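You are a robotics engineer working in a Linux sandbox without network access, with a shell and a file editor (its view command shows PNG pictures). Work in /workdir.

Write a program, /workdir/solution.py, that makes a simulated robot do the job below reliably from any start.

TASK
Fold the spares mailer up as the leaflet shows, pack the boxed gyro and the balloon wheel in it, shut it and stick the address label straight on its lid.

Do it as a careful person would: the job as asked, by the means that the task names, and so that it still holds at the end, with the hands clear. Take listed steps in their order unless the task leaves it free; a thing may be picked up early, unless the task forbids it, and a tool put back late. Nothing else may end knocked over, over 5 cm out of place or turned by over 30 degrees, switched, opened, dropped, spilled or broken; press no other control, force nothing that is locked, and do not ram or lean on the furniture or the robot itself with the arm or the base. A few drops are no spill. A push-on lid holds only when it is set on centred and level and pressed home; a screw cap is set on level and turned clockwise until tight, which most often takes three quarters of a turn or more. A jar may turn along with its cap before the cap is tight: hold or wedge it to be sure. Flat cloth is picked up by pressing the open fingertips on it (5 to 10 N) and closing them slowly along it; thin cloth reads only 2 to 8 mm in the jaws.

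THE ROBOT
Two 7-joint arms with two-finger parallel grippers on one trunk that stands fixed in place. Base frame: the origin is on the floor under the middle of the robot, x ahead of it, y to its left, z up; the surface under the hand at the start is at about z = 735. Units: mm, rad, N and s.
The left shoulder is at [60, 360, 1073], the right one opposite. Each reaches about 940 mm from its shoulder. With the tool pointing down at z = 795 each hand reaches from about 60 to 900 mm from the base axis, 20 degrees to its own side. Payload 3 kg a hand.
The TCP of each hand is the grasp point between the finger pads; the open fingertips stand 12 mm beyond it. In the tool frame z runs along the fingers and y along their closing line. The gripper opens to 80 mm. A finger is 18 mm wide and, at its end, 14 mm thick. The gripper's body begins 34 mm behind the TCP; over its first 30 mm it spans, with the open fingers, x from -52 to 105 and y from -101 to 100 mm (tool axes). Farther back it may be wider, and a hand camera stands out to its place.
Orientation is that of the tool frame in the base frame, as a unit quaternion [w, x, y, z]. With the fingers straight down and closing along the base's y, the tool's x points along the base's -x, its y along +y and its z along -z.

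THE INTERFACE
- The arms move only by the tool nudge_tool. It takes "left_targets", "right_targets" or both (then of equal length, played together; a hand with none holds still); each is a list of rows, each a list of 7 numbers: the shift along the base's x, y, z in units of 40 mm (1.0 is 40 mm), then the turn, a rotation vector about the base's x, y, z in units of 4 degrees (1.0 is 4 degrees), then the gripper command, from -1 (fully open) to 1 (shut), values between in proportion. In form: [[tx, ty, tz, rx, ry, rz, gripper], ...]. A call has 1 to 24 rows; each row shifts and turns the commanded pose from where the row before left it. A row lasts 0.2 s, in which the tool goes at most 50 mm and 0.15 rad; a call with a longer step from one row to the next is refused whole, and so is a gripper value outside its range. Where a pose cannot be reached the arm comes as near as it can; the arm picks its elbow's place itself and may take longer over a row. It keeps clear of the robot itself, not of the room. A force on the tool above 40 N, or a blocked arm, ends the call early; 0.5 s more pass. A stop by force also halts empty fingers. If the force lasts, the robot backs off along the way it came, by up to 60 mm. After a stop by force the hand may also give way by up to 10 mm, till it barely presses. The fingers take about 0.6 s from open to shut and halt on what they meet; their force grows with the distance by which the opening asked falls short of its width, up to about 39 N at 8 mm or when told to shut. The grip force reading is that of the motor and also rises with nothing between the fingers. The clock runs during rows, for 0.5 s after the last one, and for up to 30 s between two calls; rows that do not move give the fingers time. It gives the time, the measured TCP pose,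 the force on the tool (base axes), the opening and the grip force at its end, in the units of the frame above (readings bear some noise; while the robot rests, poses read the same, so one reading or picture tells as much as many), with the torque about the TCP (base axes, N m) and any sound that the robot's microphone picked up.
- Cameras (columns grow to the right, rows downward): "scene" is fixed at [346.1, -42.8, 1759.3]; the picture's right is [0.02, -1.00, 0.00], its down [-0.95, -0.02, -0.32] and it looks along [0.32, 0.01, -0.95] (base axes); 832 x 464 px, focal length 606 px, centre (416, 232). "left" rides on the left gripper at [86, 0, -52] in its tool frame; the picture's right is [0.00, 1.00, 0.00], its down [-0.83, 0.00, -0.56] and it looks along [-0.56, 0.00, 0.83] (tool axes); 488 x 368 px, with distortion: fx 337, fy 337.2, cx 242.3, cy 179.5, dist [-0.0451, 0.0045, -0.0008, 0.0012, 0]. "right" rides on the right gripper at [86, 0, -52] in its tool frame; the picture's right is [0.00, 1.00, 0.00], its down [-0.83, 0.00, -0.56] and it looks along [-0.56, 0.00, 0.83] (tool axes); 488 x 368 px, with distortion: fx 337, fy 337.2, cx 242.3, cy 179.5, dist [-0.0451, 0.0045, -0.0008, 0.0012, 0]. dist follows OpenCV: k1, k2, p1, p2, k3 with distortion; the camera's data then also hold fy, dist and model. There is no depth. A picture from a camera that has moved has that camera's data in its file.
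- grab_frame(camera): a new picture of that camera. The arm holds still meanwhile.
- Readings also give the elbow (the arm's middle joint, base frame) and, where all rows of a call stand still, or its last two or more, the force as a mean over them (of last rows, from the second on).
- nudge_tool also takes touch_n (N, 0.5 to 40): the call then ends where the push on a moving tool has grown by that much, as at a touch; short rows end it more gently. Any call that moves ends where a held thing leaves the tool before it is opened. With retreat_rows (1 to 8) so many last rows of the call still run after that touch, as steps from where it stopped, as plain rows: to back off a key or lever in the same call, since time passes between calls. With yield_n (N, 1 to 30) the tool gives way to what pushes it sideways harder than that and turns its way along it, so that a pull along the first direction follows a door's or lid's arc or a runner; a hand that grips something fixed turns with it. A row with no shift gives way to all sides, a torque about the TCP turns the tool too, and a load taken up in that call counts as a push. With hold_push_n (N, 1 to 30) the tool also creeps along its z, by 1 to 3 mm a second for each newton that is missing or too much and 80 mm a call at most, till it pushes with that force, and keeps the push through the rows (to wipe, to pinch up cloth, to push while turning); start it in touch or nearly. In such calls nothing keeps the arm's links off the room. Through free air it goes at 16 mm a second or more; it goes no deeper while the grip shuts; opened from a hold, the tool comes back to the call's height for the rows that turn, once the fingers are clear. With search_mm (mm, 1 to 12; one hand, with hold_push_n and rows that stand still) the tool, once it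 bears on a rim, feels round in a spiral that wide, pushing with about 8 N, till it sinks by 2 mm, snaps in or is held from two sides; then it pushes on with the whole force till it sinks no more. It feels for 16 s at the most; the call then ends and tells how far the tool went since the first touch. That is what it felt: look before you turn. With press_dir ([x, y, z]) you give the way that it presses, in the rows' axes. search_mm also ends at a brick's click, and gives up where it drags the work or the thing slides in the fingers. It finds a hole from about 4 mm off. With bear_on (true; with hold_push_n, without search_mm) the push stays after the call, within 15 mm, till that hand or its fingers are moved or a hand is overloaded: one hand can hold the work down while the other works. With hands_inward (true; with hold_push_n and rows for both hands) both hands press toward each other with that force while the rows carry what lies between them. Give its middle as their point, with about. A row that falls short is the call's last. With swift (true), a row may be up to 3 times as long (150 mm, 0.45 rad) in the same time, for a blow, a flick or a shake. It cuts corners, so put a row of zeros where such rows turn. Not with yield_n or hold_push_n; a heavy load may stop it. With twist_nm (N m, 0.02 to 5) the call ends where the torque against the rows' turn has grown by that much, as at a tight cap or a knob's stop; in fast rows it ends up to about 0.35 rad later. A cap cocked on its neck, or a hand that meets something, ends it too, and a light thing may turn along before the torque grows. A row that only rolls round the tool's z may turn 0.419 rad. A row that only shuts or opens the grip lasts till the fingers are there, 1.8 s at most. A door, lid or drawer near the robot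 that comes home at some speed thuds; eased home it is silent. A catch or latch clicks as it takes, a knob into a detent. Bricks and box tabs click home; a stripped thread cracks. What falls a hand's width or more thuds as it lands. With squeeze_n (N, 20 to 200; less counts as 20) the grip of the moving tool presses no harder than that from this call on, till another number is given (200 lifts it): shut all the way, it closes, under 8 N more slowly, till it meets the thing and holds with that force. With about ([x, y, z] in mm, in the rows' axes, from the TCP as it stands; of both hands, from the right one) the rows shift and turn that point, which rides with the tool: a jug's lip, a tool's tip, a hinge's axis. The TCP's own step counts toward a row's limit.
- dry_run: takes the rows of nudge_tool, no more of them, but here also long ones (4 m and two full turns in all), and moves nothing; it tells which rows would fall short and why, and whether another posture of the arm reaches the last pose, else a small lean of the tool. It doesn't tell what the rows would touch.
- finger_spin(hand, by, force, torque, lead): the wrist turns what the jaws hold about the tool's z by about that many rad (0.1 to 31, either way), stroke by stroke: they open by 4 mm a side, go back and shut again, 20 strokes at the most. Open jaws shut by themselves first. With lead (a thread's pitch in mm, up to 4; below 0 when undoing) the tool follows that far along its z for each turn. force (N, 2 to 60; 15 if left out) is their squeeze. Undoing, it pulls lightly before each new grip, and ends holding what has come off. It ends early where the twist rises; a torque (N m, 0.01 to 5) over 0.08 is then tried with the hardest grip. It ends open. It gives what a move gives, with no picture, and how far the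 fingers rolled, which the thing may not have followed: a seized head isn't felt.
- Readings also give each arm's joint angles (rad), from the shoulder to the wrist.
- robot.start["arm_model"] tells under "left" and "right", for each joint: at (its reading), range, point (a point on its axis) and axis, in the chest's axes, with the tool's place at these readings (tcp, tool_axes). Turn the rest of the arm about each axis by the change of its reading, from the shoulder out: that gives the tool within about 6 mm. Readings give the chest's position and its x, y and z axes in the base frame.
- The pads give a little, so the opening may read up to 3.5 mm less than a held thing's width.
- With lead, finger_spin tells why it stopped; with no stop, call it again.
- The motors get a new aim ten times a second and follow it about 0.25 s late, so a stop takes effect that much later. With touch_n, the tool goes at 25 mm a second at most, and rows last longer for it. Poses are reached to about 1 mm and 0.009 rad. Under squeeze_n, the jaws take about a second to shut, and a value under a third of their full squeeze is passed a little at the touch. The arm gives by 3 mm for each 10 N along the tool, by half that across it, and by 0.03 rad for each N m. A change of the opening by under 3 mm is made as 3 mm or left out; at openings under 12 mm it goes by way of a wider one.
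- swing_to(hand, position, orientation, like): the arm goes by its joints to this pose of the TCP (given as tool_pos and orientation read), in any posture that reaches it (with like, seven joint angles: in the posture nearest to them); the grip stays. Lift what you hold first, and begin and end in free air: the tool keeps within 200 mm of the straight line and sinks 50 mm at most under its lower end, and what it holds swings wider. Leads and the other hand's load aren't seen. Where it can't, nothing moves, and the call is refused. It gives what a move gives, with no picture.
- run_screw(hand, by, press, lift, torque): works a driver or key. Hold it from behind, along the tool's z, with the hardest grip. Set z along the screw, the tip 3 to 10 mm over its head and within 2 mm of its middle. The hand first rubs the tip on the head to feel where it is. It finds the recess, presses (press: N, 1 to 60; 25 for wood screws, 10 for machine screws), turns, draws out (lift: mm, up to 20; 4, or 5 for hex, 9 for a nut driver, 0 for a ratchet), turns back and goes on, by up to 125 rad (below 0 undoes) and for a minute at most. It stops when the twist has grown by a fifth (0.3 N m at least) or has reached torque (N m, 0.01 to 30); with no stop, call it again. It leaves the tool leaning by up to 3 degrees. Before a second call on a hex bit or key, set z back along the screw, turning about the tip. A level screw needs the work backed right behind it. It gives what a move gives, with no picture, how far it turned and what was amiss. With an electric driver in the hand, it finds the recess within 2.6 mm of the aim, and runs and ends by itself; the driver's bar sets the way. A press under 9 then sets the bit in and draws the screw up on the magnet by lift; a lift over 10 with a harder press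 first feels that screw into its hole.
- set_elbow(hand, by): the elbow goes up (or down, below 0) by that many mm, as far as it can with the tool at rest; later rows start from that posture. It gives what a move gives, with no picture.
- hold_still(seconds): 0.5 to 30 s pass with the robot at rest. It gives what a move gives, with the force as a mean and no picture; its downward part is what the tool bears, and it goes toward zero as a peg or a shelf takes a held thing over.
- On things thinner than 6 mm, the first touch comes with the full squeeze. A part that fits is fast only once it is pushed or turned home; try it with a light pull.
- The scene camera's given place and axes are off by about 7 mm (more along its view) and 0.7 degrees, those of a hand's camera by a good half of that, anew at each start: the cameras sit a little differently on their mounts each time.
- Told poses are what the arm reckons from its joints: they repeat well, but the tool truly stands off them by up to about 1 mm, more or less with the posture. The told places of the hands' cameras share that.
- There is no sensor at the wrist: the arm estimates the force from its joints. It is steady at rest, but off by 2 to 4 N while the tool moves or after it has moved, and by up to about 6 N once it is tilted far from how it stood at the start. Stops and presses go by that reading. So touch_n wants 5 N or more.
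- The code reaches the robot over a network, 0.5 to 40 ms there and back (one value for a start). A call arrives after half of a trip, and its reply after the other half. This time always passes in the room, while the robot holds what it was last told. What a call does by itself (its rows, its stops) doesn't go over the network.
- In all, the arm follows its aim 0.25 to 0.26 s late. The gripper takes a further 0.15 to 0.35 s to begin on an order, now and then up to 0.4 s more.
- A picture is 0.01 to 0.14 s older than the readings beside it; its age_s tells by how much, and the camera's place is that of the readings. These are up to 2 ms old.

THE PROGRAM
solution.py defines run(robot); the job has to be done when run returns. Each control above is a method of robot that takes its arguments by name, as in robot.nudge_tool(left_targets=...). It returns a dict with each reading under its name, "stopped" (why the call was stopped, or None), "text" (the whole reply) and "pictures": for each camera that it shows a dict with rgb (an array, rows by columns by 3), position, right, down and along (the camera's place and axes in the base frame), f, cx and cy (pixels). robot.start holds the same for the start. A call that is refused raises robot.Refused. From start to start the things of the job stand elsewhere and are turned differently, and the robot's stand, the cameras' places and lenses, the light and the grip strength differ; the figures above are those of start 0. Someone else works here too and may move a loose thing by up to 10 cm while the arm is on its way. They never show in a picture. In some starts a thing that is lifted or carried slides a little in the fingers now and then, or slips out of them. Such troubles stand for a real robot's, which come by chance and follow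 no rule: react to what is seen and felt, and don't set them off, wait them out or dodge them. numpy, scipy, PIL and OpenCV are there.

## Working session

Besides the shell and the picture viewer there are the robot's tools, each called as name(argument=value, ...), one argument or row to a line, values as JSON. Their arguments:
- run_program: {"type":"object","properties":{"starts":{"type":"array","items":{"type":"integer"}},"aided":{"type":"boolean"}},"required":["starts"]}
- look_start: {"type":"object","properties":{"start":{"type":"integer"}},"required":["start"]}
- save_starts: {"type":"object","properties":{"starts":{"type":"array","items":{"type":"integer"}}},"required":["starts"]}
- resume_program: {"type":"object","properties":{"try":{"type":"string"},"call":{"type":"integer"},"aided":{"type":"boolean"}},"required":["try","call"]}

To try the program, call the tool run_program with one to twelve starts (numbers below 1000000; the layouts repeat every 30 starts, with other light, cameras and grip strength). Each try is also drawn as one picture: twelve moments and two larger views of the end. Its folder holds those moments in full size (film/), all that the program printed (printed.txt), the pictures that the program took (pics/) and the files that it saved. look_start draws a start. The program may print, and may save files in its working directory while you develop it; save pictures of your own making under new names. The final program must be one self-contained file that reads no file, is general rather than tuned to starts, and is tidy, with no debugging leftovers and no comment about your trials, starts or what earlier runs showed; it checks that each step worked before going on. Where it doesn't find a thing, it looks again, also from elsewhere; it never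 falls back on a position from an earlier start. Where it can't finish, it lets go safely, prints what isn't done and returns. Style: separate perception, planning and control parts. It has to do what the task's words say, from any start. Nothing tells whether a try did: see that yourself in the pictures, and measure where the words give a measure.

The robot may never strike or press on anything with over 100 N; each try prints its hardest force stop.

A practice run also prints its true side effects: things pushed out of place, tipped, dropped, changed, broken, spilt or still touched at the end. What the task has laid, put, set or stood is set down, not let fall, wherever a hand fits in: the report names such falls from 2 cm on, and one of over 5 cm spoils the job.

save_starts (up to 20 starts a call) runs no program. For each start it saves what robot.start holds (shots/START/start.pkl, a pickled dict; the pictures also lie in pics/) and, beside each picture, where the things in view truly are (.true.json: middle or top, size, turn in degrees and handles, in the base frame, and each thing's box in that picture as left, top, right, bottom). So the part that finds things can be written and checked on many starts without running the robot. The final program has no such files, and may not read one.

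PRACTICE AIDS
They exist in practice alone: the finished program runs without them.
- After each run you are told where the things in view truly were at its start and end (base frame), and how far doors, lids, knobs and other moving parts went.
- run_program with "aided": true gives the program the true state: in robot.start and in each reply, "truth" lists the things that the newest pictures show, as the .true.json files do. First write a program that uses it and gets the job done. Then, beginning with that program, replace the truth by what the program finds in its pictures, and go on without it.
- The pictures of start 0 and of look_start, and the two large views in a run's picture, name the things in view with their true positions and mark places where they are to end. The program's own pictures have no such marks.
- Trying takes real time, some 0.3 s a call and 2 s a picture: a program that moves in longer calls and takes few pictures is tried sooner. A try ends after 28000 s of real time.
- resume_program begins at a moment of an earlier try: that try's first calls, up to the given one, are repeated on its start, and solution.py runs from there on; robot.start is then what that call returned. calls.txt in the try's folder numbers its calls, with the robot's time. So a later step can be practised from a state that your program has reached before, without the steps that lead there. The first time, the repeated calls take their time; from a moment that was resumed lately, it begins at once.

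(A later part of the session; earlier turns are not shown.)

run_program(
  starts=[1,4,9,19,22,28],
  aided=true,
)

```text
start 1: the program ran to its end; ended at 15 s after 21 calls; force stops 0; side effects: none; picture: runs/059_start1/film.png
truly, at the start (base frame, mm): spares mailer middle [572.0, -71.0, 748.0], turned -77.0 degrees; boxed gyro middle [718.0, 227.0, 755.0], turned 85.0 degrees; spares mailer inside top [576.0, -71.0, 750.0], turned -77.0 degrees; balloon wheel middle [540.0, 221.0, 755.0], turned 95.0 degrees; address label middle [649.0, -402.0, 822.0], turned -91.0 degrees; spares mailer left inner wall middle [530.0, 115.0, 748.0], turned to -0.0 degrees (shut 90.0, open 0.0); spares mailer left back ear middle [627.0, 64.0, 748.0], turned to 0.0 degrees (shut 90.0, open 0.0); spares mailer left wall top middle [537.0, 84.0, 748.0], turned to -0.0 degrees (shut 90.0, open 0.0); spares mailer left lid wing middle [714.0, 72.0, 748.0], turned to 0.0 degrees (shut 90.0, open 0.0); label feeder middle [687.0, -403.0, 784.0], turned -91.0 degrees; spares mailer left outer wall middle [544.0, 53.0, 748.0], turned to 0.0 degrees (shut 90.0, open 0.0); spares mailer right inner wall middle [614.0, -258.0, 748.0], turned to -0.0 degrees (shut 90.0, open 0.0); spares mailer right wall top middle [607.0, -227.0, 748.0], turned to -0.0 degrees (shut 90.0, open 0.0); spares mailer right front ear middle [516.0, -207.0, 748.0], turned to -0.0 degrees (shut 90.0, open 0.0); spares mailer right outer wall middle [600.0, -196.0, 748.0], turned to 0.0 degrees (shut 90.0, open 0.0); spares mailer left front ear middle [463.0, 27.0, 748.0], turned to -0.0 degrees (shut 90.0, open 0.0)
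truly, at the end (base frame, mm): spares mailer middle [572.0, -71.0, 748.0], turned -77.0 degrees; boxed gyro middle [718.0, 227.0, 755.0], turned 85.0 degrees; spares mailer inside top [576.0, -71.0, 750.0], turned -77.0 degrees; balloon wheel middle [540.0, 221.0, 755.0], turned 95.0 degrees; address label middle [649.0, -402.0, 822.0], turned -91.0 degrees; spares mailer left inner wall middle [530.0, 115.0, 748.0], turned to -0.0 degrees (shut 90.0, open 0.0); spares mailer left wall top middle [537.0, 84.0, 748.0], turned to -0.0 degrees (shut 90.0, open 0.0); spares mailer right inner wall middle [614.0, -258.0, 748.0], turned to -0.0 degrees (shut 90.0, open 0.0); spares mailer right front ear middle [516.0, -207.0, 748.0], turned to -0.0 degrees (shut 90.0, open 0.0); spares mailer right wall top middle [607.0, -227.0, 748.0], turned to -0.0 degrees (shut 90.0, open 0.0); spares mailer left outer wall middle [544.0, 53.0, 748.0], turned to 0.0 degrees (shut 90.0, open 0.0); spares mailer right outer wall middle [600.0, -196.0, 748.0], turned to 0.0 degrees (shut 90.0, open 0.0); spares mailer left back ear middle [627.0, 64.0, 748.0], turned to 0.0 degrees (shut 90.0, open 0.0); spares mailer left front ear middle [463.0, 27.0, 748.0], turned to -0.0 degrees (shut 90.0, open 0.0); spares mailer right back ear middle [680.0, -170.0, 748.0], turned to 0.0 degrees (shut 90.0, open 0.0); label feeder middle [687.0, -403.0, 784.0], turned -91.0 degrees
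truly, parts that move: spares mailer left inner wall turns from 90 (shut) to 0 (open) degrees: -0 at the start, -0 to -0 on the way, -0 at the end; spares mailer left back ear turns from 90 (shut) to 0 (open) degrees: 0 at the start, 0 to 0 on the way, 0 at the end; spares mailer left wall top turns from 90 (shut) to 0 (open) degrees: -0 at the start, -0 to -0 on the way, -0 at the end; spares mailer left lid wing turns from 90 (shut) to 0 (open) degrees: 0 at the start, 0 to 0 on the way, 0 at the end; spares mailer left outer wall turns from 90 (shut) to 0 (open) degrees: 0 at the start, 0 to 0 on the way, 0 at the end; spares mailer right inner wall turns from 90 (shut) to 0 (open) degrees: -0 at the start, -0 to -0 on the way, -0 at the end; spares mailer right wall top turns from 90 (shut) to 0 (open) degrees: -0 at the start, -0 to -0 on the way, -0 at the end; spares mailer right front ear turns from 90 (shut) to 0 (open) degrees: -0 at the start, -0 to -0 on the way, -0 at the end
shot t2 [572, -71, 748] y13 t0 |  | l F[1, 2, -2] e[0, 0, 0] r F[0, 1, 0] e[0, 0, 0] 
   elbows [([154.8, 332.3, 1384.1], [0.201, 0.054, 0.103, 1.785, 0.07, 1.55, 0.293]), ([155.9, -333.2, 1383.9], [0.126, 0.056, 0.18, 1.784, 0.063, 1.552, 0.295])]
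shot t5 [572, -71, 748] y13 t0 |  | l F[1, 2, -1] e[0, 0, 0] r F[-2, 2, -2] e[0, 0, 0] 
   elbows [([174.8, 338.0, 1377.8], [0.147, 0.112, 0.054, 2.032, 0.026, 1.171, 0.187]), ([168.0, -366.1, 1381.2], [-0.059, 0.082, 0.002, 2.07, -0.01, 1.166, -0.049])]
shot t8 [572, -71, 748] y13 t0 |  | l F[0, 2, 0] e[0, 0, 0] r F[0, 0, -2] e[0, 0, 0] 
   elbows [([214.9, 293.1, 1352.9], [0.316, 0.288, 0.187, 1.789, 0.075, 1.299, 0.476]), ([180.8, -332.9, 1374.9], [0.117, 0.134, 0.154, 1.995, 0.047, 1.269, 0.25])]
shot t12 [572, -71, 748] y13 t0 |  | l F[0, 2, -2] e[0, 0, 0] r F[0, 0, 0] e[0, 0, 0] 
   elbows [([240.0, 297.0, 1338.0], [0.215, 0.375, 0.284, 1.693, -0.351, 1.234, -0.941]), ([206.1, -336.0, 1364.1], [0.044, 0.218, 0.213, 1.918, -0.339, 1.103, -1.148])]
shot t15 [572, -71, 748] y13 t0 |  | l F[2, 1, 0] e[0, 0, 0] r F[-1, 0, -1] e[0, 0, 0] 
   elbows [([194.0, 311.1, 1367.2], [0.208, 0.199, 0.251, 2.211, -0.07, 0.744, -0.194]), ([165.0, -342.8, 1382.0], [0.023, 0.079, 0.178, 2.375, -0.028, 0.693, -0.48])]

start 4: the program ran to its end; ended at 15 s after 21 calls; force stops 0; side effects: none; picture: runs/059_start4/film.png
truly, at the start (base frame, mm): spares mailer middle [572.0, -120.0, 748.0], turned -90.0 degrees; boxed gyro middle [691.0, 137.0, 755.0], turned -103.0 degrees; spares mailer inside top [576.0, -120.0, 750.0], turned -90.0 degrees; balloon wheel middle [607.0, 246.0, 755.0], turned -101.0 degrees; address label middle [658.0, -465.0, 822.0], turned -90.0 degrees; spares mailer right front ear middle [488.0, -240.0, 748.0], turned to -0.0 degrees (shut 90.0, open 0.0); spares mailer right wall top middle [572.0, -280.0, 748.0], turned to -0.0 degrees (shut 90.0, open 0.0); spares mailer right inner wall middle [572.0, -312.0, 748.0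], turned to -0.0 degrees (shut 90.0, open 0.0); spares mailer right outer wall middle [572.0, -248.0, 748.0], turned to 0.0 degrees (shut 90.0, open 0.0); spares mailer front wall middle [487.0, -120.0, 748.0], turned to 0.0 degrees (shut 90.0, open 0.0); spares mailer right back ear middle [656.0, -240.0, 748.0], turned to 0.0 degrees (shut 90.0, open 0.0); spares mailer left inner wall middle [572.0, 72.0, 748.0], turned to -0.0 degrees (shut 90.0, open 0.0); spares mailer back wall middle [658.0, -120.0, 748.0], turned to -0.0 degrees (shut 90.0, open 0.0); black project board middle [655.0, -120.0, 741.0], turned -90.0 degrees; label feeder middle [696.0, -465.0, 784.0], turned -90.0 degrees; spares mailer left wall top middle [572.0, 40.0, 748.0], turned to -0.0 degrees (shut 90.0, open 0.0)
truly, at the end (base frame, mm): spares mailer middle [572.0, -120.0, 748.0], turned -90.0 degrees; boxed gyro middle [691.0, 137.0, 755.0], turned -103.0 degrees; spares mailer inside top [576.0, -120.0, 750.0], turned -90.0 degrees; balloon wheel middle [607.0, 246.0, 755.0], turned -101.0 degrees; address label middle [658.0, -465.0, 822.0], turned -90.0 degrees; spares mailer left inner wall middle [572.0, 72.0, 748.0], turned to -0.0 degrees (shut 90.0, open 0.0); spares mailer right inner wall middle [572.0, -312.0, 748.0], turned to -0.0 degrees (shut 90.0, open 0.0); spares mailer left wall top middle [572.0, 40.0, 748.0], turned to -0.0 degrees (shut 90.0, open 0.0); spares mailer right wall top middle [572.0, -280.0, 748.0], turned to -0.0 degrees (shut 90.0, open 0.0); spares mailer left outer wall middle [572.0, 8.0, 748.0], turned to 0.0 degrees (shut 90.0, open 0.0); spares mailer right outer wall middle [572.0, -248.0, 748.0], turned to 0.0 degrees (shut 90.0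, open 0.0); spares mailer left front ear middle [488.0, 0.0, 748.0], turned to -0.0 degrees (shut 90.0, open 0.0); spares mailer right front ear middle [488.0, -240.0, 748.0], turned to -0.0 degrees (shut 90.0, open 0.0); spares mailer left back ear middle [656.0, 0.0, 748.0], turned to 0.0 degrees (shut 90.0, open 0.0); spares mailer right back ear middle [656.0, -240.0, 748.0], turned to 0.0 degrees (shut 90.0, open 0.0); label feeder middle [696.0, -465.0, 784.0], turned -90.0 degrees
truly, parts that move: spares mailer right front ear turns from 90 (shut) to 0 (open) degrees: -0 at the start, -0 to -0 on the way, -0 at the end; spares mailer right wall top turns from 90 (shut) to 0 (open) degrees: -0 at the start, -0 to -0 on the way, -0 at the end; spares mailer right inner wall turns from 90 (shut) to 0 (open) degrees: -0 at the start, -0 to -0 on the way, -0 at the end; spares mailer right outer wall turns from 90 (shut) to 0 (open) degrees: 0 at the start, 0 to 0 on the way, 0 at the end; spares mailer front wall turns from 90 (shut) to 0 (open) degrees: 0 at the start, 0 to 0 on the way, 0 at the end; spares mailer right back ear turns from 90 (shut) to 0 (open) degrees: 0 at the start, 0 to 0 on the way, 0 at the end; spares mailer left inner wall turns from 90 (shut) to 0 (open) degrees: -0 at the start, -0 to -0 on the way, -0 at the end; spares mailer back wall turns from 90 (shut) to 0 (open) degrees: -0 at the start, -0 to -0 on the way, -0 at the end
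shot t3 [572, -120, 748] y0 t0 |  | l F[-1, 0, 0] e[0, 0, 0] r F[2, -1, 0] e[0, 0, 0] 
   elbows [([155.9, 331.0, 1383.7], [0.236, 0.056, 0.065, 1.784, 0.072, 1.553, 0.29]), ([154.9, -333.2, 1384.1], [0.157, 0.054, 0.148, 1.785, 0.066, 1.55, 0.291])]
shot t6 [572, -120, 748] y0 t0 |  | l F[0, 1, 0] e[0, 0, 0] r F[2, 1, 0] e[-1, 0, 0] 
   elbows [([183.1, 326.8, 1373.9], [0.225, 0.145, 0.058, 1.988, 0.045, 1.18, 0.258]), ([170.8, -374.0, 1380.2], [-0.073, 0.094, -0.072, 2.054, -0.023, 1.168, -0.131])]
shot t8 [572, -120, 748] y0 t0 |  | l F[0, 1, 0] e[0, 0, 0] r F[0, -1, 0] e[0, 0, 1] 
   elbows [([229.0, 272.9, 1338.9], [0.396, 0.367, 0.18, 1.677, 0.079, 1.326, 0.539]), ([172.8, -342.0, 1379.0], [0.099, 0.101, 0.084, 2.035, 0.037, 1.264, 0.171])]
shot t12 [572, -120, 748] y0 t0 |  | l F[-1, 0, 0] e[0, 0, 1] r F[0, 1, 1] e[0, 1, 1] 
   elbows [([254.0, 277.0, 1322.1], [0.291, 0.454, 0.29, 1.571, -0.361, 1.297, -0.88]), ([198.2, -343.9, 1369.1], [0.033, 0.185, 0.136, 1.965, -0.328, 1.065, -1.229])]
shot t15 [572, -120, 748] y0 t0 |  | l F[0, 1, -1] e[-1, -1, 0] r F[2, 3, 1] e[-1, 0, 1] 
   elbows [([206.0, 295.1, 1358.2], [0.288, 0.26, 0.253, 2.128, -0.098, 0.766, -0.098]), ([159.1, -351.0, 1383.9], [0.005, 0.054, 0.098, 2.407, -0.01, 0.681, -0.583])]

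start 9: the program ran to its end; ended at 15 s after 21 calls; force stops 0; side effects: none; picture: runs/059_start9/film.png
truly, at the start (base frame, mm): spares mailer middle [572.0, 80.0, 748.0], turned -90.0 degrees; boxed gyro middle [706.0, 459.0, 755.0], turned 77.0 degrees; spares mailer inside top [576.0, 80.0, 750.0], turned -90.0 degrees; balloon wheel middle [667.0, 334.0, 755.0], turned 144.0 degrees; address label middle [658.0, -265.0, 822.0], turned -90.0 degrees; label feeder middle [696.0, -265.0, 784.0], turned -90.0 degrees; spares mailer right inner wall middle [572.0, -112.0, 748.0], turned to -0.0 degrees (shut 90.0, open 0.0); spares mailer right wall top middle [572.0, -80.0, 748.0], turned to -0.0 degrees (shut 90.0, open 0.0); spares mailer right back ear middle [656.0, -40.0, 748.0], turned to 0.0 degrees (shut 90.0, open 0.0); spares mailer right outer wall middle [572.0, -48.0, 748.0], turned to 0.0 degrees (shut 90.0, open 0.0); spares mailer left front ear middle [488.0, 200.0, 748.0], turned to -0.0 degrees (shut 90.0, open 0.0); spares mailer right lid wing middle [742.0, -28.0, 748.0], turned to 0.0 degrees (shut 90.0, open 0.0); spares mailer left inner wall middle [572.0, 272.0, 748.0], turned to -0.0 degrees (shut 90.0, open 0.0); spares mailer left wall top middle [572.0, 240.0, 748.0], turned to -0.0 degrees (shut 90.0, open 0.0); spares mailer left outer wall middle [572.0, 208.0, 748.0], turned to 0.0 degrees (shut 90.0, open 0.0); spares mailer right front ear middle [488.0, -40.0, 748.0], turned to -0.0 degrees (shut 90.0, open 0.0)
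truly, at the end (base frame, mm): spares mailer middle [572.0, 80.0, 748.0], turned -90.0 degrees; boxed gyro middle [706.0, 459.0, 755.0], turned 77.0 degrees; spares mailer inside top [576.0, 80.0, 750.0], turned -90.0 degrees; balloon wheel middle [667.0, 334.0, 755.0], turned 144.0 degrees; address label middle [658.0, -265.0, 822.0], turned -90.0 degrees; spares mailer left inner wall middle [572.0, 272.0, 748.0], turned to -0.0 degrees (shut 90.0, open 0.0); spares mailer right inner wall middle [572.0, -112.0, 748.0], turned to -0.0 degrees (shut 90.0, open 0.0); spares mailer left wall top middle [572.0, 240.0, 748.0], turned to -0.0 degrees (shut 90.0, open 0.0); spares mailer right wall top middle [572.0, -80.0, 748.0], turned to -0.0 degrees (shut 90.0, open 0.0); spares mailer left outer wall middle [572.0, 208.0, 748.0], turned to 0.0 degrees (shut 90.0, open 0.0); spares mailer right outer wall middle [572.0, -48.0, 748.0], turned to 0.0 degrees (shut 90.0, open 0.0); spares mailer left front ear middle [488.0, 200.0, 748.0], turned to -0.0 degrees (shut 90.0, open 0.0); spares mailer right front ear middle [488.0, -40.0, 748.0], turned to -0.0 degrees (shut 90.0, open 0.0); spares mailer left back ear middle [656.0, 200.0, 748.0], turned to 0.0 degrees (shut 90.0, open 0.0); spares mailer right back ear middle [656.0, -40.0, 748.0], turned to 0.0 degrees (shut 90.0, open 0.0); label feeder middle [696.0, -265.0, 784.0], turned -90.0 degrees
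truly, parts that move: spares mailer right inner wall turns from 90 (shut) to 0 (open) degrees: -0 at the start, -0 to -0 on the way, -0 at the end; spares mailer right wall top turns from 90 (shut) to 0 (open) degrees: -0 at the start, -0 to -0 on the way, -0 at the end; spares mailer right back ear turns from 90 (shut) to 0 (open) degrees: 0 at the start, 0 to 0 on the way, 0 at the end; spares mailer right outer wall turns from 90 (shut) to 0 (open) degrees: 0 at the start, 0 to 0 on the way, 0 at the end; spares mailer left front ear turns from 90 (shut) to 0 (open) degrees: -0 at the start, -0 to -0 on the way, -0 at the end; spares mailer right lid wing turns from 90 (shut) to 0 (open) degrees: 0 at the start, 0 to 0 on the way, 0 at the end; spares mailer left inner wall turns from 90 (shut) to 0 (open) degrees: -0 at the start, -0 to -0 on the way, -0 at the end; spares mailer left wall top turns from 90 (shut) to 0 (open) degrees: -0 at the start, -0 to -0 on the way, -0 at the end
shot t3 [572, 80, 748] y0 t0 |  | l F[1, 1, -2] e[0, 0, 0] r F[-3, 0, 0] e[0, 0, 0] 
   elbows [([155.0, 334.1, 1383.9], [0.084, 0.052, 0.222, 1.789, 0.066, 1.546, 0.298]), ([156.1, -332.1, 1384.0], [0.206, 0.058, 0.094, 1.782, 0.075, 1.555, 0.291])]
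shot t6 [572, 80, 748] y0 t0 |  | l F[1, -1, -3] e[-1, 0, 0] r F[-2, 1, 0] e[0, 0, 0] 
   elbows [([167.8, 369.0, 1381.0], [-0.106, 0.082, 0.033, 2.072, -0.014, 1.162, -0.065]), ([176.1, -337.0, 1377.9], [0.161, 0.113, 0.054, 2.028, 0.035, 1.169, 0.197])]
shot t8 [572, 80, 748] y0 t0 |  | l F[0, -1, -2] e[0, 0, 0] r F[-3, 1, -1] e[0, 1, 0] 
   elbows [([177.8, 336.0, 1376.0], [0.07, 0.124, 0.183, 2.011, 0.047, 1.258, 0.236]), ([217.0, -289.9, 1350.2], [0.332, 0.304, 0.185, 1.768, 0.073, 1.304, 0.487])]
shot t12 [572, 80, 748] y0 t0 |  | l F[-1, 0, 0] e[0, 0, 0] r F[-1, 1, -1] e[0, 1, 1] 
   elbows [([205.0, 340.1, 1364.9], [0.003, 0.211, 0.239, 1.932, -0.344, 1.093, -1.161]), ([243.0, -293.1, 1335.0], [0.23, 0.389, 0.284, 1.669, -0.354, 1.25, -0.932])]
shot t15 [572, 80, 748] y0 t0 |  | l F[1, 0, -1] e[-1, 0, 0] r F[-2, 1, 1] e[0, 0, 1] 
   elbows [([164.0, 346.0, 1382.2], [-0.021, 0.073, 0.202, 2.386, -0.019, 0.686, -0.506]), ([195.9, -308.1, 1365.9], [0.223, 0.209, 0.25, 2.197, -0.079, 0.745, -0.175])]

start 19: the program ran to its end; ended at 18 s after 21 calls; force stops 0; side effects: none; picture: runs/059_start19/film.png
truly, at the start (base frame, mm): spares mailer middle [565.0, 96.0, 748.0], turned -90.0 degrees; boxed gyro middle [705.0, 483.0, 755.0], turned 29.0 degrees; spares mailer inside top [569.0, 96.0, 750.0], turned -90.0 degrees; balloon wheel middle [533.0, 445.0, 755.0], turned 42.0 degrees; address label middle [650.0, -250.0, 822.0], turned -90.0 degrees; spares mailer right inner wall middle [564.0, -96.0, 748.0], turned to -0.0 degrees (shut 90.0, open 0.0); spares mailer right wall top middle [564.0, -64.0, 748.0], turned to -0.0 degrees (shut 90.0, open 0.0); spares mailer right outer wall middle [565.0, -32.0, 748.0], turned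 to 0.0 degrees (shut 90.0, open 0.0); spares mailer right front ear middle [480.0, -24.0, 748.0], turned to -0.0 degrees (shut 90.0, open 0.0); spares mailer right back ear middle [649.0, -24.0, 748.0], turned to 0.0 degrees (shut 90.0, open 0.0); label feeder middle [688.0, -250.0, 784.0], turned -90.0 degrees; spares mailer right lid wing middle [735.0, -13.0, 748.0], turned to 0.0 degrees (shut 90.0, open 0.0); spares mailer left inner wall middle [566.0, 287.0, 748.0], turned to -0.0 degrees (shut 90.0, open 0.0); spares mailer front wall middle [480.0, 96.0, 748.0], turned to 0.0 degrees (shut 90.0, open 0.0); spares mailer back wall middle [651.0, 95.0, 748.0], turned to -0.0 degrees (shut 90.0, open 0.0); black project board middle [648.0, 95.0, 741.0], turned -90.0 degrees
truly, at the end (base frame, mm): spares mailer middle [565.0, 96.0, 748.0], turned -90.0 degrees; boxed gyro middle [705.0, 483.0, 755.0], turned 29.0 degrees; spares mailer inside top [569.0, 96.0, 750.0], turned -90.0 degrees; address label middle [650.0, -250.0, 822.0], turned -90.0 degrees; spares mailer left inner wall middle [566.0, 287.0, 748.0], turned to -0.0 degrees (shut 90.0, open 0.0); spares mailer right inner wall middle [564.0, -96.0, 748.0], turned to -0.0 degrees (shut 90.0, open 0.0); spares mailer left wall top middle [566.0, 256.0, 748.0], turned to -0.0 degrees (shut 90.0, open 0.0); spares mailer right wall top middle [564.0, -64.0, 748.0], turned to -0.0 degrees (shut 90.0, open 0.0); spares mailer left outer wall middle [566.0, 223.0, 748.0], turned to 0.0 degrees (shut 90.0, open 0.0); spares mailer right outer wall middle [565.0, -32.0, 748.0], turned to 0.0 degrees (shut 90.0, open 0.0); spares mailer left front ear middle [482.0, 216.0, 748.0], turned to -0.0 degrees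 (shut 90.0, open 0.0); spares mailer right front ear middle [480.0, -24.0, 748.0], turned to -0.0 degrees (shut 90.0, open 0.0); spares mailer right back ear middle [649.0, -24.0, 748.0], turned to 0.0 degrees (shut 90.0, open 0.0); spares mailer left back ear middle [650.0, 215.0, 748.0], turned to 0.0 degrees (shut 90.0, open 0.0); label feeder middle [688.0, -250.0, 784.0], turned -90.0 degrees; spares mailer front wall middle [480.0, 96.0, 748.0], turned to 0.0 degrees (shut 90.0, open 0.0)
truly, parts that move: spares mailer right inner wall turns from 90 (shut) to 0 (open) degrees: -0 at the start, -0 to -0 on the way, -0 at the end; spares mailer right wall top turns from 90 (shut) to 0 (open) degrees: -0 at the start, -0 to -0 on the way, -0 at the end; spares mailer right outer wall turns from 90 (shut) to 0 (open) degrees: 0 at the start, 0 to 0 on the way, 0 at the end; spares mailer right front ear turns from 90 (shut) to 0 (open) degrees: -0 at the start, -0 to -0 on the way, -0 at the end; spares mailer right back ear turns from 90 (shut) to 0 (open) degrees: 0 at the start, 0 to 0 on the way, 0 at the end; spares mailer right lid wing turns from 90 (shut) to 0 (open) degrees: 0 at the start, 0 to 0 on the way, 0 at the end; spares mailer left inner wall turns from 90 (shut) to 0 (open) degrees: -0 at the start, -0 to -0 on the way, -0 at the end; spares mailer front wall turns from 90 (shut) to 0 (open) degrees: 0 at the start, 0 to 0 on the way, 0 at the end
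shot t4 [565, 96, 748] y0 t0 |  | l F[1, -1, -1] e[0, 0, 0] r F[0, -1, 1] e[0, 1, 0] 
   elbows [([156.9, 335.0, 1384.0], [0.024, 0.059, 0.283, 1.782, 0.061, 1.555, 0.3]), ([155.8, -329.9, 1384.0], [0.337, 0.058, -0.037, 1.78, 0.077, 1.555, 0.29])]
shot t7 [565, 96, 748] y0 t0 |  | l F[0, 0, -2] e[0, -1, 0] r F[-1, -1, 0] e[1, -1, 0] 
   elbows [([163.0, 371.9, 1383.1], [-0.175, 0.068, 0.075, 2.089, -0.024, 1.159, -0.087]), ([173.2, -330.1, 1378.0], [0.3, 0.11, -0.059, 2.035, 0.056, 1.169, 0.211])]
shot t11 [565, 96, 748] y0 t0 |  | l F[-1, -1, -3] e[0, 0, 0] r F[-1, -2, -1] e[0, -1, 0] 
   elbows [([171.1, 341.1, 1380.0], [0.003, 0.099, 0.225, 2.044, 0.037, 1.257, 0.216]), ([213.0, -279.1, 1350.0], [0.452, 0.304, 0.079, 1.765, 0.113, 1.304, 0.49])]
shot t15 [565, 96, 748] y0 t0 |  | l F[0, -2, 0] e[0, 1, 0] r F[1, -2, -2] e[0, 0, 0] 
   elbows [([197.1, 345.0, 1368.9], [-0.054, 0.183, 0.269, 1.972, -0.349, 1.079, -1.178]), ([237.9, -280.8, 1335.0], [0.34, 0.387, 0.185, 1.663, -0.312, 1.248, -0.929])]
shot t18 [565, 96, 748] y0 t0 |  | l F[-1, -1, -2] e[0, 0, 0] r F[0, -1, 0] e[-1, -1, 0] 
   elbows [([157.0, 349.0, 1384.9], [-0.08, 0.049, 0.229, 2.416, -0.012, 0.679, -0.541]), ([191.9, -299.0, 1365.1], [0.347, 0.208, 0.155, 2.196, -0.051, 0.744, -0.161])]

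start 22: the program ran to its end; ended at 17 s after 21 calls; force stops 0; side effects: none; picture: runs/059_start22/film.png
truly, at the start (base frame, mm): spares mailer middle [576.0, -51.0, 748.0], turned -94.0 degrees; boxed gyro middle [706.0, 244.0, 755.0], turned -164.0 degrees; spares mailer inside top [580.0, -51.0, 750.0], turned -94.0 degrees; balloon wheel middle [593.0, 257.0, 755.0], turned -117.0 degrees; address label middle [652.0, -355.0, 822.0], turned -89.0 degrees; spares mailer left inner wall middle [589.0, 141.0, 748.0], turned to -0.0 degrees (shut 90.0, open 0.0); spares mailer left wall top middle [587.0, 109.0, 748.0], turned to -0.0 degrees (shut 90.0, open 0.0); label feeder middle [690.0, -354.0, 784.0], turned -89.0 degrees; spares mailer left outer wall middle [584.0, 77.0, 748.0], turned to 0.0 degrees (shut 90.0, open 0.0); spares mailer right inner wall middle [563.0, -242.0, 748.0], turned to -0.0 degrees (shut 90.0, open 0.0); spares mailer right back ear middle [652.0, -176.0, 748.0], turned to 0.0 degrees (shut 90.0, open 0.0); spares mailer right wall top middle [565.0, -210.0, 748.0], turned to -0.0 degrees (shut 90.0, open 0.0); spares mailer left back ear middle [668.0, 63.0, 748.0], turned to 0.0 degrees (shut 90.0, open 0.0); spares mailer right outer wall middle [567.0, -178.0, 748.0], turned to 0.0 degrees (shut 90.0, open 0.0); spares mailer left front ear middle [500.0, 75.0, 748.0], turned to -0.0 degrees (shut 90.0, open 0.0); spares mailer right lid wing middle [738.0, -170.0, 748.0], turned to 0.0 degrees (shut 90.0, open 0.0)
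truly, at the end (base frame, mm): spares mailer middle [576.0, -51.0, 748.0], turned -94.0 degrees; boxed gyro middle [706.0, 244.0, 755.0], turned -164.0 degrees; spares mailer inside top [580.0, -51.0, 750.0], turned -94.0 degrees; balloon wheel middle [593.0, 257.0, 755.0], turned -117.0 degrees; address label middle [652.0, -355.0, 822.0], turned -89.0 degrees; spares mailer right inner wall middle [563.0, -242.0, 748.0], turned to -0.0 degrees (shut 90.0, open 0.0); spares mailer left inner wall middle [589.0, 141.0, 748.0], turned to -0.0 degrees (shut 90.0, open 0.0); spares mailer right wall top middle [565.0, -210.0, 748.0], turned to -0.0 degrees (shut 90.0, open 0.0); spares mailer left wall top middle [587.0, 109.0, 748.0], turned to -0.0 degrees (shut 90.0, open 0.0); spares mailer right outer wall middle [567.0, -178.0, 748.0], turned to 0.0 degrees (shut 90.0, open 0.0); spares mailer left outer wall middle [584.0, 77.0, 748.0], turned to 0.0 degrees (shut 90.0, open 0.0); spares mailer left front ear middle [500.0, 75.0, 748.0], turned to -0.0 degrees (shut 90.0, open 0.0); spares mailer right front ear middle [484.0, -164.0, 748.0], turned to -0.0 degrees (shut 90.0, open 0.0); spares mailer right back ear middle [652.0, -176.0, 748.0], turned to 0.0 degrees (shut 90.0, open 0.0); spares mailer left back ear middle [668.0, 63.0, 748.0], turned to 0.0 degrees (shut 90.0, open 0.0); label feeder middle [690.0, -354.0, 784.0], turned -89.0 degrees
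truly, parts that move: spares mailer left inner wall turns from 90 (shut) to 0 (open) degrees: -0 at the start, -0 to -0 on the way, -0 at the end; spares mailer left wall top turns from 90 (shut) to 0 (open) degrees: -0 at the start, -0 to -0 on the way, -0 at the end; spares mailer left outer wall turns from 90 (shut) to 0 (open) degrees: 0 at the start, 0 to 0 on the way, 0 at the end; spares mailer right inner wall turns from 90 (shut) to 0 (open) degrees: -0 at the start, -0 to -0 on the way, -0 at the end; spares mailer right back ear turns from 90 (shut) to 0 (open) degrees: 0 at the start, 0 to 0 on the way, 0 at the end; spares mailer right wall top turns from 90 (shut) to 0 (open) degrees: -0 at the start, -0 to -0 on the way, -0 at the end; spares mailer left back ear turns from 90 (shut) to 0 (open) degrees: 0 at the start, 0 to 0 on the way, 0 at the end; spares mailer right outer wall turns from 90 (shut) to 0 (open) degrees: 0 at the start, 0 to 0 on the way, 0 at the end
shot t3 [576, -51, 748] y-4 t0 |  | l F[0, -1, -1] e[0, 1, -1] r F[0, 1, 0] e[0, 0, 0] 
   elbows [([155.1, 332.0, 1384.0], [0.204, 0.052, 0.096, 1.789, 0.072, 1.548, 0.291]), ([155.8, -333.0, 1384.0], [0.152, 0.054, 0.152, 1.784, 0.068, 1.553, 0.297])]
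shot t6 [576, -51, 748] y-4 t0 |  | l F[0, -1, 0] e[0, 0, 0] r F[0, 0, -1] e[0, 0, 0] 
   elbows [([176.1, 342.0, 1378.0], [0.133, 0.112, 0.031, 2.033, 0.023, 1.171, 0.15]), ([170.0, -361.9, 1380.0], [-0.014, 0.089, -0.005, 2.061, 0.0, 1.166, -0.016])]
shot t9 [576, -51, 748] y-4 t0 |  | l F[1, 0, -1] e[-1, 0, 0] r F[0, 1, 0] e[0, 0, 0] 
   elbows [([210.9, 299.1, 1356.0], [0.302, 0.269, 0.168, 1.817, 0.073, 1.293, 0.436]), ([186.9, -328.0, 1372.0], [0.157, 0.159, 0.143, 1.963, 0.056, 1.269, 0.283])]
shot t14 [576, -51, 748] y-4 t0 |  | l F[-1, -2, 0] e[0, 0, 0] r F[0, 2, 0] e[0, -1, 0] 
   elbows [([237.0, 302.1, 1341.0], [0.202, 0.358, 0.26, 1.717, -0.347, 1.22, -0.976]), ([213.0, -330.9, 1360.0], [0.077, 0.246, 0.211, 1.878, -0.335, 1.126, -1.127])]
shot t17 [576, -51, 748] y-4 t0 |  | l F[0, -1, 0] e[-1, 0, 0] r F[0, 0, -2] e[-1, 0, 0] 
   elbows [([191.1, 315.9, 1369.0], [0.192, 0.183, 0.229, 2.236, -0.059, 0.728, -0.239]), ([170.1, -339.1, 1380.0], [0.058, 0.096, 0.178, 2.353, -0.028, 0.693, -0.442])]

start 28: the program ran to its end; ended at 15 s after 21 calls; force stops 0; side effects: none; picture: runs/059_start28/film.png
truly, at the start (base frame, mm): spares mailer middle [565.0, -5.0, 748.0], turned -90.0 degrees; boxed gyro middle [716.0, 345.0, 755.0], turned -82.0 degrees; spares mailer inside top [569.0, -5.0, 750.0], turned -90.0 degrees; balloon wheel middle [552.0, 315.0, 755.0], turned -24.0 degrees; address label middle [651.0, -350.0, 822.0], turned -90.0 degrees; label feeder middle [689.0, -350.0, 784.0], turned -90.0 degrees; spares mailer right inner wall middle [565.0, -197.0, 748.0], turned to -0.0 degrees (shut 90.0, open 0.0); spares mailer right back ear middle [649.0, -125.0, 748.0], turned to 0.0 degrees (shut 90.0, open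 0.0); spares mailer right wall top middle [565.0, -165.0, 748.0], turned to -0.0 degrees (shut 90.0, open 0.0); spares mailer right outer wall middle [565.0, -132.0, 748.0], turned to 0.0 degrees (shut 90.0, open 0.0); spares mailer right lid wing middle [735.0, -113.0, 748.0], turned to 0.0 degrees (shut 90.0, open 0.0); spares mailer left inner wall middle [565.0, 187.0, 748.0], turned to -0.0 degrees (shut 90.0, open 0.0); spares mailer right front ear middle [481.0, -125.0, 748.0], turned to -0.0 degrees (shut 90.0, open 0.0); spares mailer left wall top middle [565.0, 155.0, 748.0], turned to -0.0 degrees (shut 90.0, open 0.0); spares mailer back wall middle [650.0, -5.0, 748.0], turned to -0.0 degrees (shut 90.0, open 0.0); spares mailer left front ear middle [480.0, 115.0, 748.0], turned to -0.0 degrees (shut 90.0, open 0.0)
truly, at the end (base frame, mm): spares mailer middle [565.0, -5.0, 748.0], turned -90.0 degrees; boxed gyro middle [716.0, 345.0, 755.0], turned -82.0 degrees; spares mailer inside top [569.0, -5.0, 750.0], turned -90.0 degrees; balloon wheel middle [552.0, 315.0, 755.0], turned -24.0 degrees; address label middle [651.0, -350.0, 822.0], turned -90.0 degrees; spares mailer left inner wall middle [565.0, 187.0, 748.0], turned to -0.0 degrees (shut 90.0, open 0.0); spares mailer right inner wall middle [565.0, -197.0, 748.0], turned to -0.0 degrees (shut 90.0, open 0.0); spares mailer left wall top middle [565.0, 155.0, 748.0], turned to -0.0 degrees (shut 90.0, open 0.0); spares mailer right wall top middle [565.0, -165.0, 748.0], turned to -0.0 degrees (shut 90.0, open 0.0); spares mailer left outer wall middle [565.0, 123.0, 748.0], turned to 0.0 degrees (shut 90.0, open 0.0); spares mailer right outer wall middle [565.0, -132.0, 748.0],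 turned to 0.0 degrees (shut 90.0, open 0.0); spares mailer left front ear middle [480.0, 115.0, 748.0], turned to -0.0 degrees (shut 90.0, open 0.0); spares mailer right front ear middle [481.0, -125.0, 748.0], turned to -0.0 degrees (shut 90.0, open 0.0); spares mailer left back ear middle [649.0, 115.0, 748.0], turned to 0.0 degrees (shut 90.0, open 0.0); spares mailer right back ear middle [649.0, -125.0, 748.0], turned to 0.0 degrees (shut 90.0, open 0.0); label feeder middle [689.0, -350.0, 784.0], turned -90.0 degrees
truly, parts that move: spares mailer right inner wall turns from 90 (shut) to 0 (open) degrees: -0 at the start, -0 to -0 on the way, -0 at the end; spares mailer right back ear turns from 90 (shut) to 0 (open) degrees: 0 at the start, 0 to 0 on the way, 0 at the end; spares mailer right wall top turns from 90 (shut) to 0 (open) degrees: -0 at the start, -0 to -0 on the way, -0 at the end; spares mailer right outer wall turns from 90 (shut) to 0 (open) degrees: 0 at the start, 0 to 0 on the way, 0 at the end; spares mailer right lid wing turns from 90 (shut) to 0 (open) degrees: 0 at the start, 0 to 0 on the way, 0 at the end; spares mailer left inner wall turns from 90 (shut) to 0 (open) degrees: -0 at the start, -0 to -0 on the way, -0 at the end; spares mailer right front ear turns from 90 (shut) to 0 (open) degrees: -0 at the start, -0 to -0 on the way, -0 at the end; spares mailer left wall top turns from 90 (shut) to 0 (open) degrees: -0 at the start, -0 to -0 on the way, -0 at the end
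shot t2 [565, -5, 748] y0 t0 |  | l F[-1, 2, 2] e[0, 0, 0] r F[1, -3, -1] e[0, 0, 0] 
   elbows [([156.1, 332.9, 1383.9], [0.124, 0.058, 0.18, 1.784, 0.07, 1.555, 0.298]), ([156.1, -333.0, 1384.2], [0.162, 0.054, 0.14, 1.785, 0.072, 1.55, 0.288])]
shot t5 [565, -5, 748] y0 t0 |  | l F[0, 2, 1] e[0, 0, 0] r F[0, -2, -1] e[0, 0, 0] 
   elbows [([161.9, 352.8, 1383.0], [0.012, 0.063, 0.072, 2.094, 0.009, 1.157, 0.079]), ([161.9, -353.8, 1383.1], [0.04, 0.065, 0.026, 2.091, 0.005, 1.162, 0.061])]
shot t8 [565, -5, 748] y0 t0 |  | l F[-1, 1, 1] e[-1, 1, 0] r F[1, -2, 0] e[0, 0, 0] 
   elbows [([190.9, 317.0, 1369.1], [0.187, 0.185, 0.216, 1.934, 0.065, 1.267, 0.379]), ([189.1, -317.9, 1370.0], [0.209, 0.175, 0.175, 1.946, 0.072, 1.267, 0.358])]
shot t12 [565, -5, 748] y0 t0 |  | l F[-2, 2, 0] e[0, 0, 0] r F[0, 0, -1] e[0, 0, 0] 
   elbows [([217.9, 320.0, 1356.2], [0.106, 0.272, 0.286, 1.843, -0.353, 1.164, -1.019]), ([213.0, -320.0, 1359.0], [0.127, 0.255, 0.244, 1.866, -0.339, 1.143, -1.045])]
shot t15 [565, -5, 748] y0 t0 |  | l F[0, 1, 0] e[0, -1, 1] r F[1, 0, -1] e[0, 0, 1] 
   elbows [([173.0, 328.9, 1378.0], [0.091, 0.113, 0.257, 2.332, -0.042, 0.698, -0.321]), ([170.1, -329.9, 1379.0], [0.115, 0.105, 0.213, 2.34, -0.037, 0.703, -0.342])]
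```

```bash
cd /workdir; ls -ld --time-style=full-iso runs/06* runs/059*; ls -l --time-style=full-iso runs/059*/pics | head -40 | cut -c30-
```

```text
drwxr-xr-x 4 agent agent 4096 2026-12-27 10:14:33.874858070 +0000 runs/059_start1
drwxr-xr-x 4 agent agent 4096 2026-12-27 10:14:42.634858390 +0000 runs/059_start19
drwxr-xr-x 4 agent agent 4096 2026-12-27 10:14:35.894858143 +0000 runs/059_start22
drwxr-xr-x 4 agent agent 4096 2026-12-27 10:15:40.026860487 +0000 runs/059_start28
drwxr-xr-x 4 agent agent 4096 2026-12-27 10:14:37.338858196 +0000 runs/059_start4
drwxr-xr-x 4 agent agent 4096 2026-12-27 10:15:35.342860316 +0000 runs/059_start9


72 1970-01-01 00:00:00.000000000 +0000 000_left.json
00 1970-01-01 00:00:00.000000000 +0000 000_left.png
75 1970-01-01 00:00:00.000000000 +0000 000_right.json
87 1970-01-01 00:00:00.000000000 +0000 000_right.png
97 1970-01-01 00:00:00.000000000 +0000 000_scene.json
20 1970-01-01 00:00:00.000000000 +0000 000_scene.png
72 1970-01-01 00:00:00.000000000 +0000 003_left.json
32 1970-01-01 00:00:00.000000000 +0000 003_left.png
75 1970-01-01 00:00:00.000000000 +0000 004_right.json
38 1970-01-01 00:00:00.000000000 +0000 004_right.png
97 1970-01-01 00:00:00.000000000 +0000 005_scene.json
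24 1970-01-01 00:00:00.000000000 +0000 005_scene.png
72 1970-01-01 00:00:00.000000000 +0000 008_left.json
75 1970-01-01 00:00:00.000000000 +0000 008_left.png
74 1970-01-01 00:00:00.000000000 +0000 009_right.json
77 1970-01-01 00:00:00.000000000 +0000 009_right.png
72 1970-01-01 00:00:00.000000000 +0000 013_left.json
12 1970-01-01 00:00:00.000000000 +0000 013_left.png
74 1970-01-01 00:00:00.000000000 +0000 014_right.json
72 1970-01-01 00:00:00.000000000 +0000 014_right.png
73 1970-01-01 00:00:00.000000000 +0000 017_left.json
47 1970-01-01 00:00:00.000000000 +0000 017_left.png
74 1970-01-01 00:00:00.000000000 +0000 018_right.json
49 1970-01-01 00:00:00.000000000 +0000 018_right.png
76 1970-01-01 00:00:00.000000000 +0000 022_left.json
14 1970-01-01 00:00:00.000000000 +0000 022_left.png
76 1970-01-01 00:00:00.000000000 +0000 023_right.json
66 1970-01-01 00:00:00.000000000 +0000 023_right.png



73 1970-01-01 00:00:00.000000000 +0000 000_left.json
25 1970-01-01 00:00:00.000000000 +0000 000_left.png
74 1970-01-01 00:00:00.000000000 +0000 000_right.json
36 1970-01-01 00:00:00.000000000 +0000 000_right.png
95 1970-01-01 00:00:00.000000000 +0000 000_scene.json
05 1970-01-01 00:00:00.000000000 +0000 000_scene.png
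70 1970-01-01 00:00:00.000000000 +0000 003_left.jsonls: cannot access 'runs/06*': No such file or directory
```

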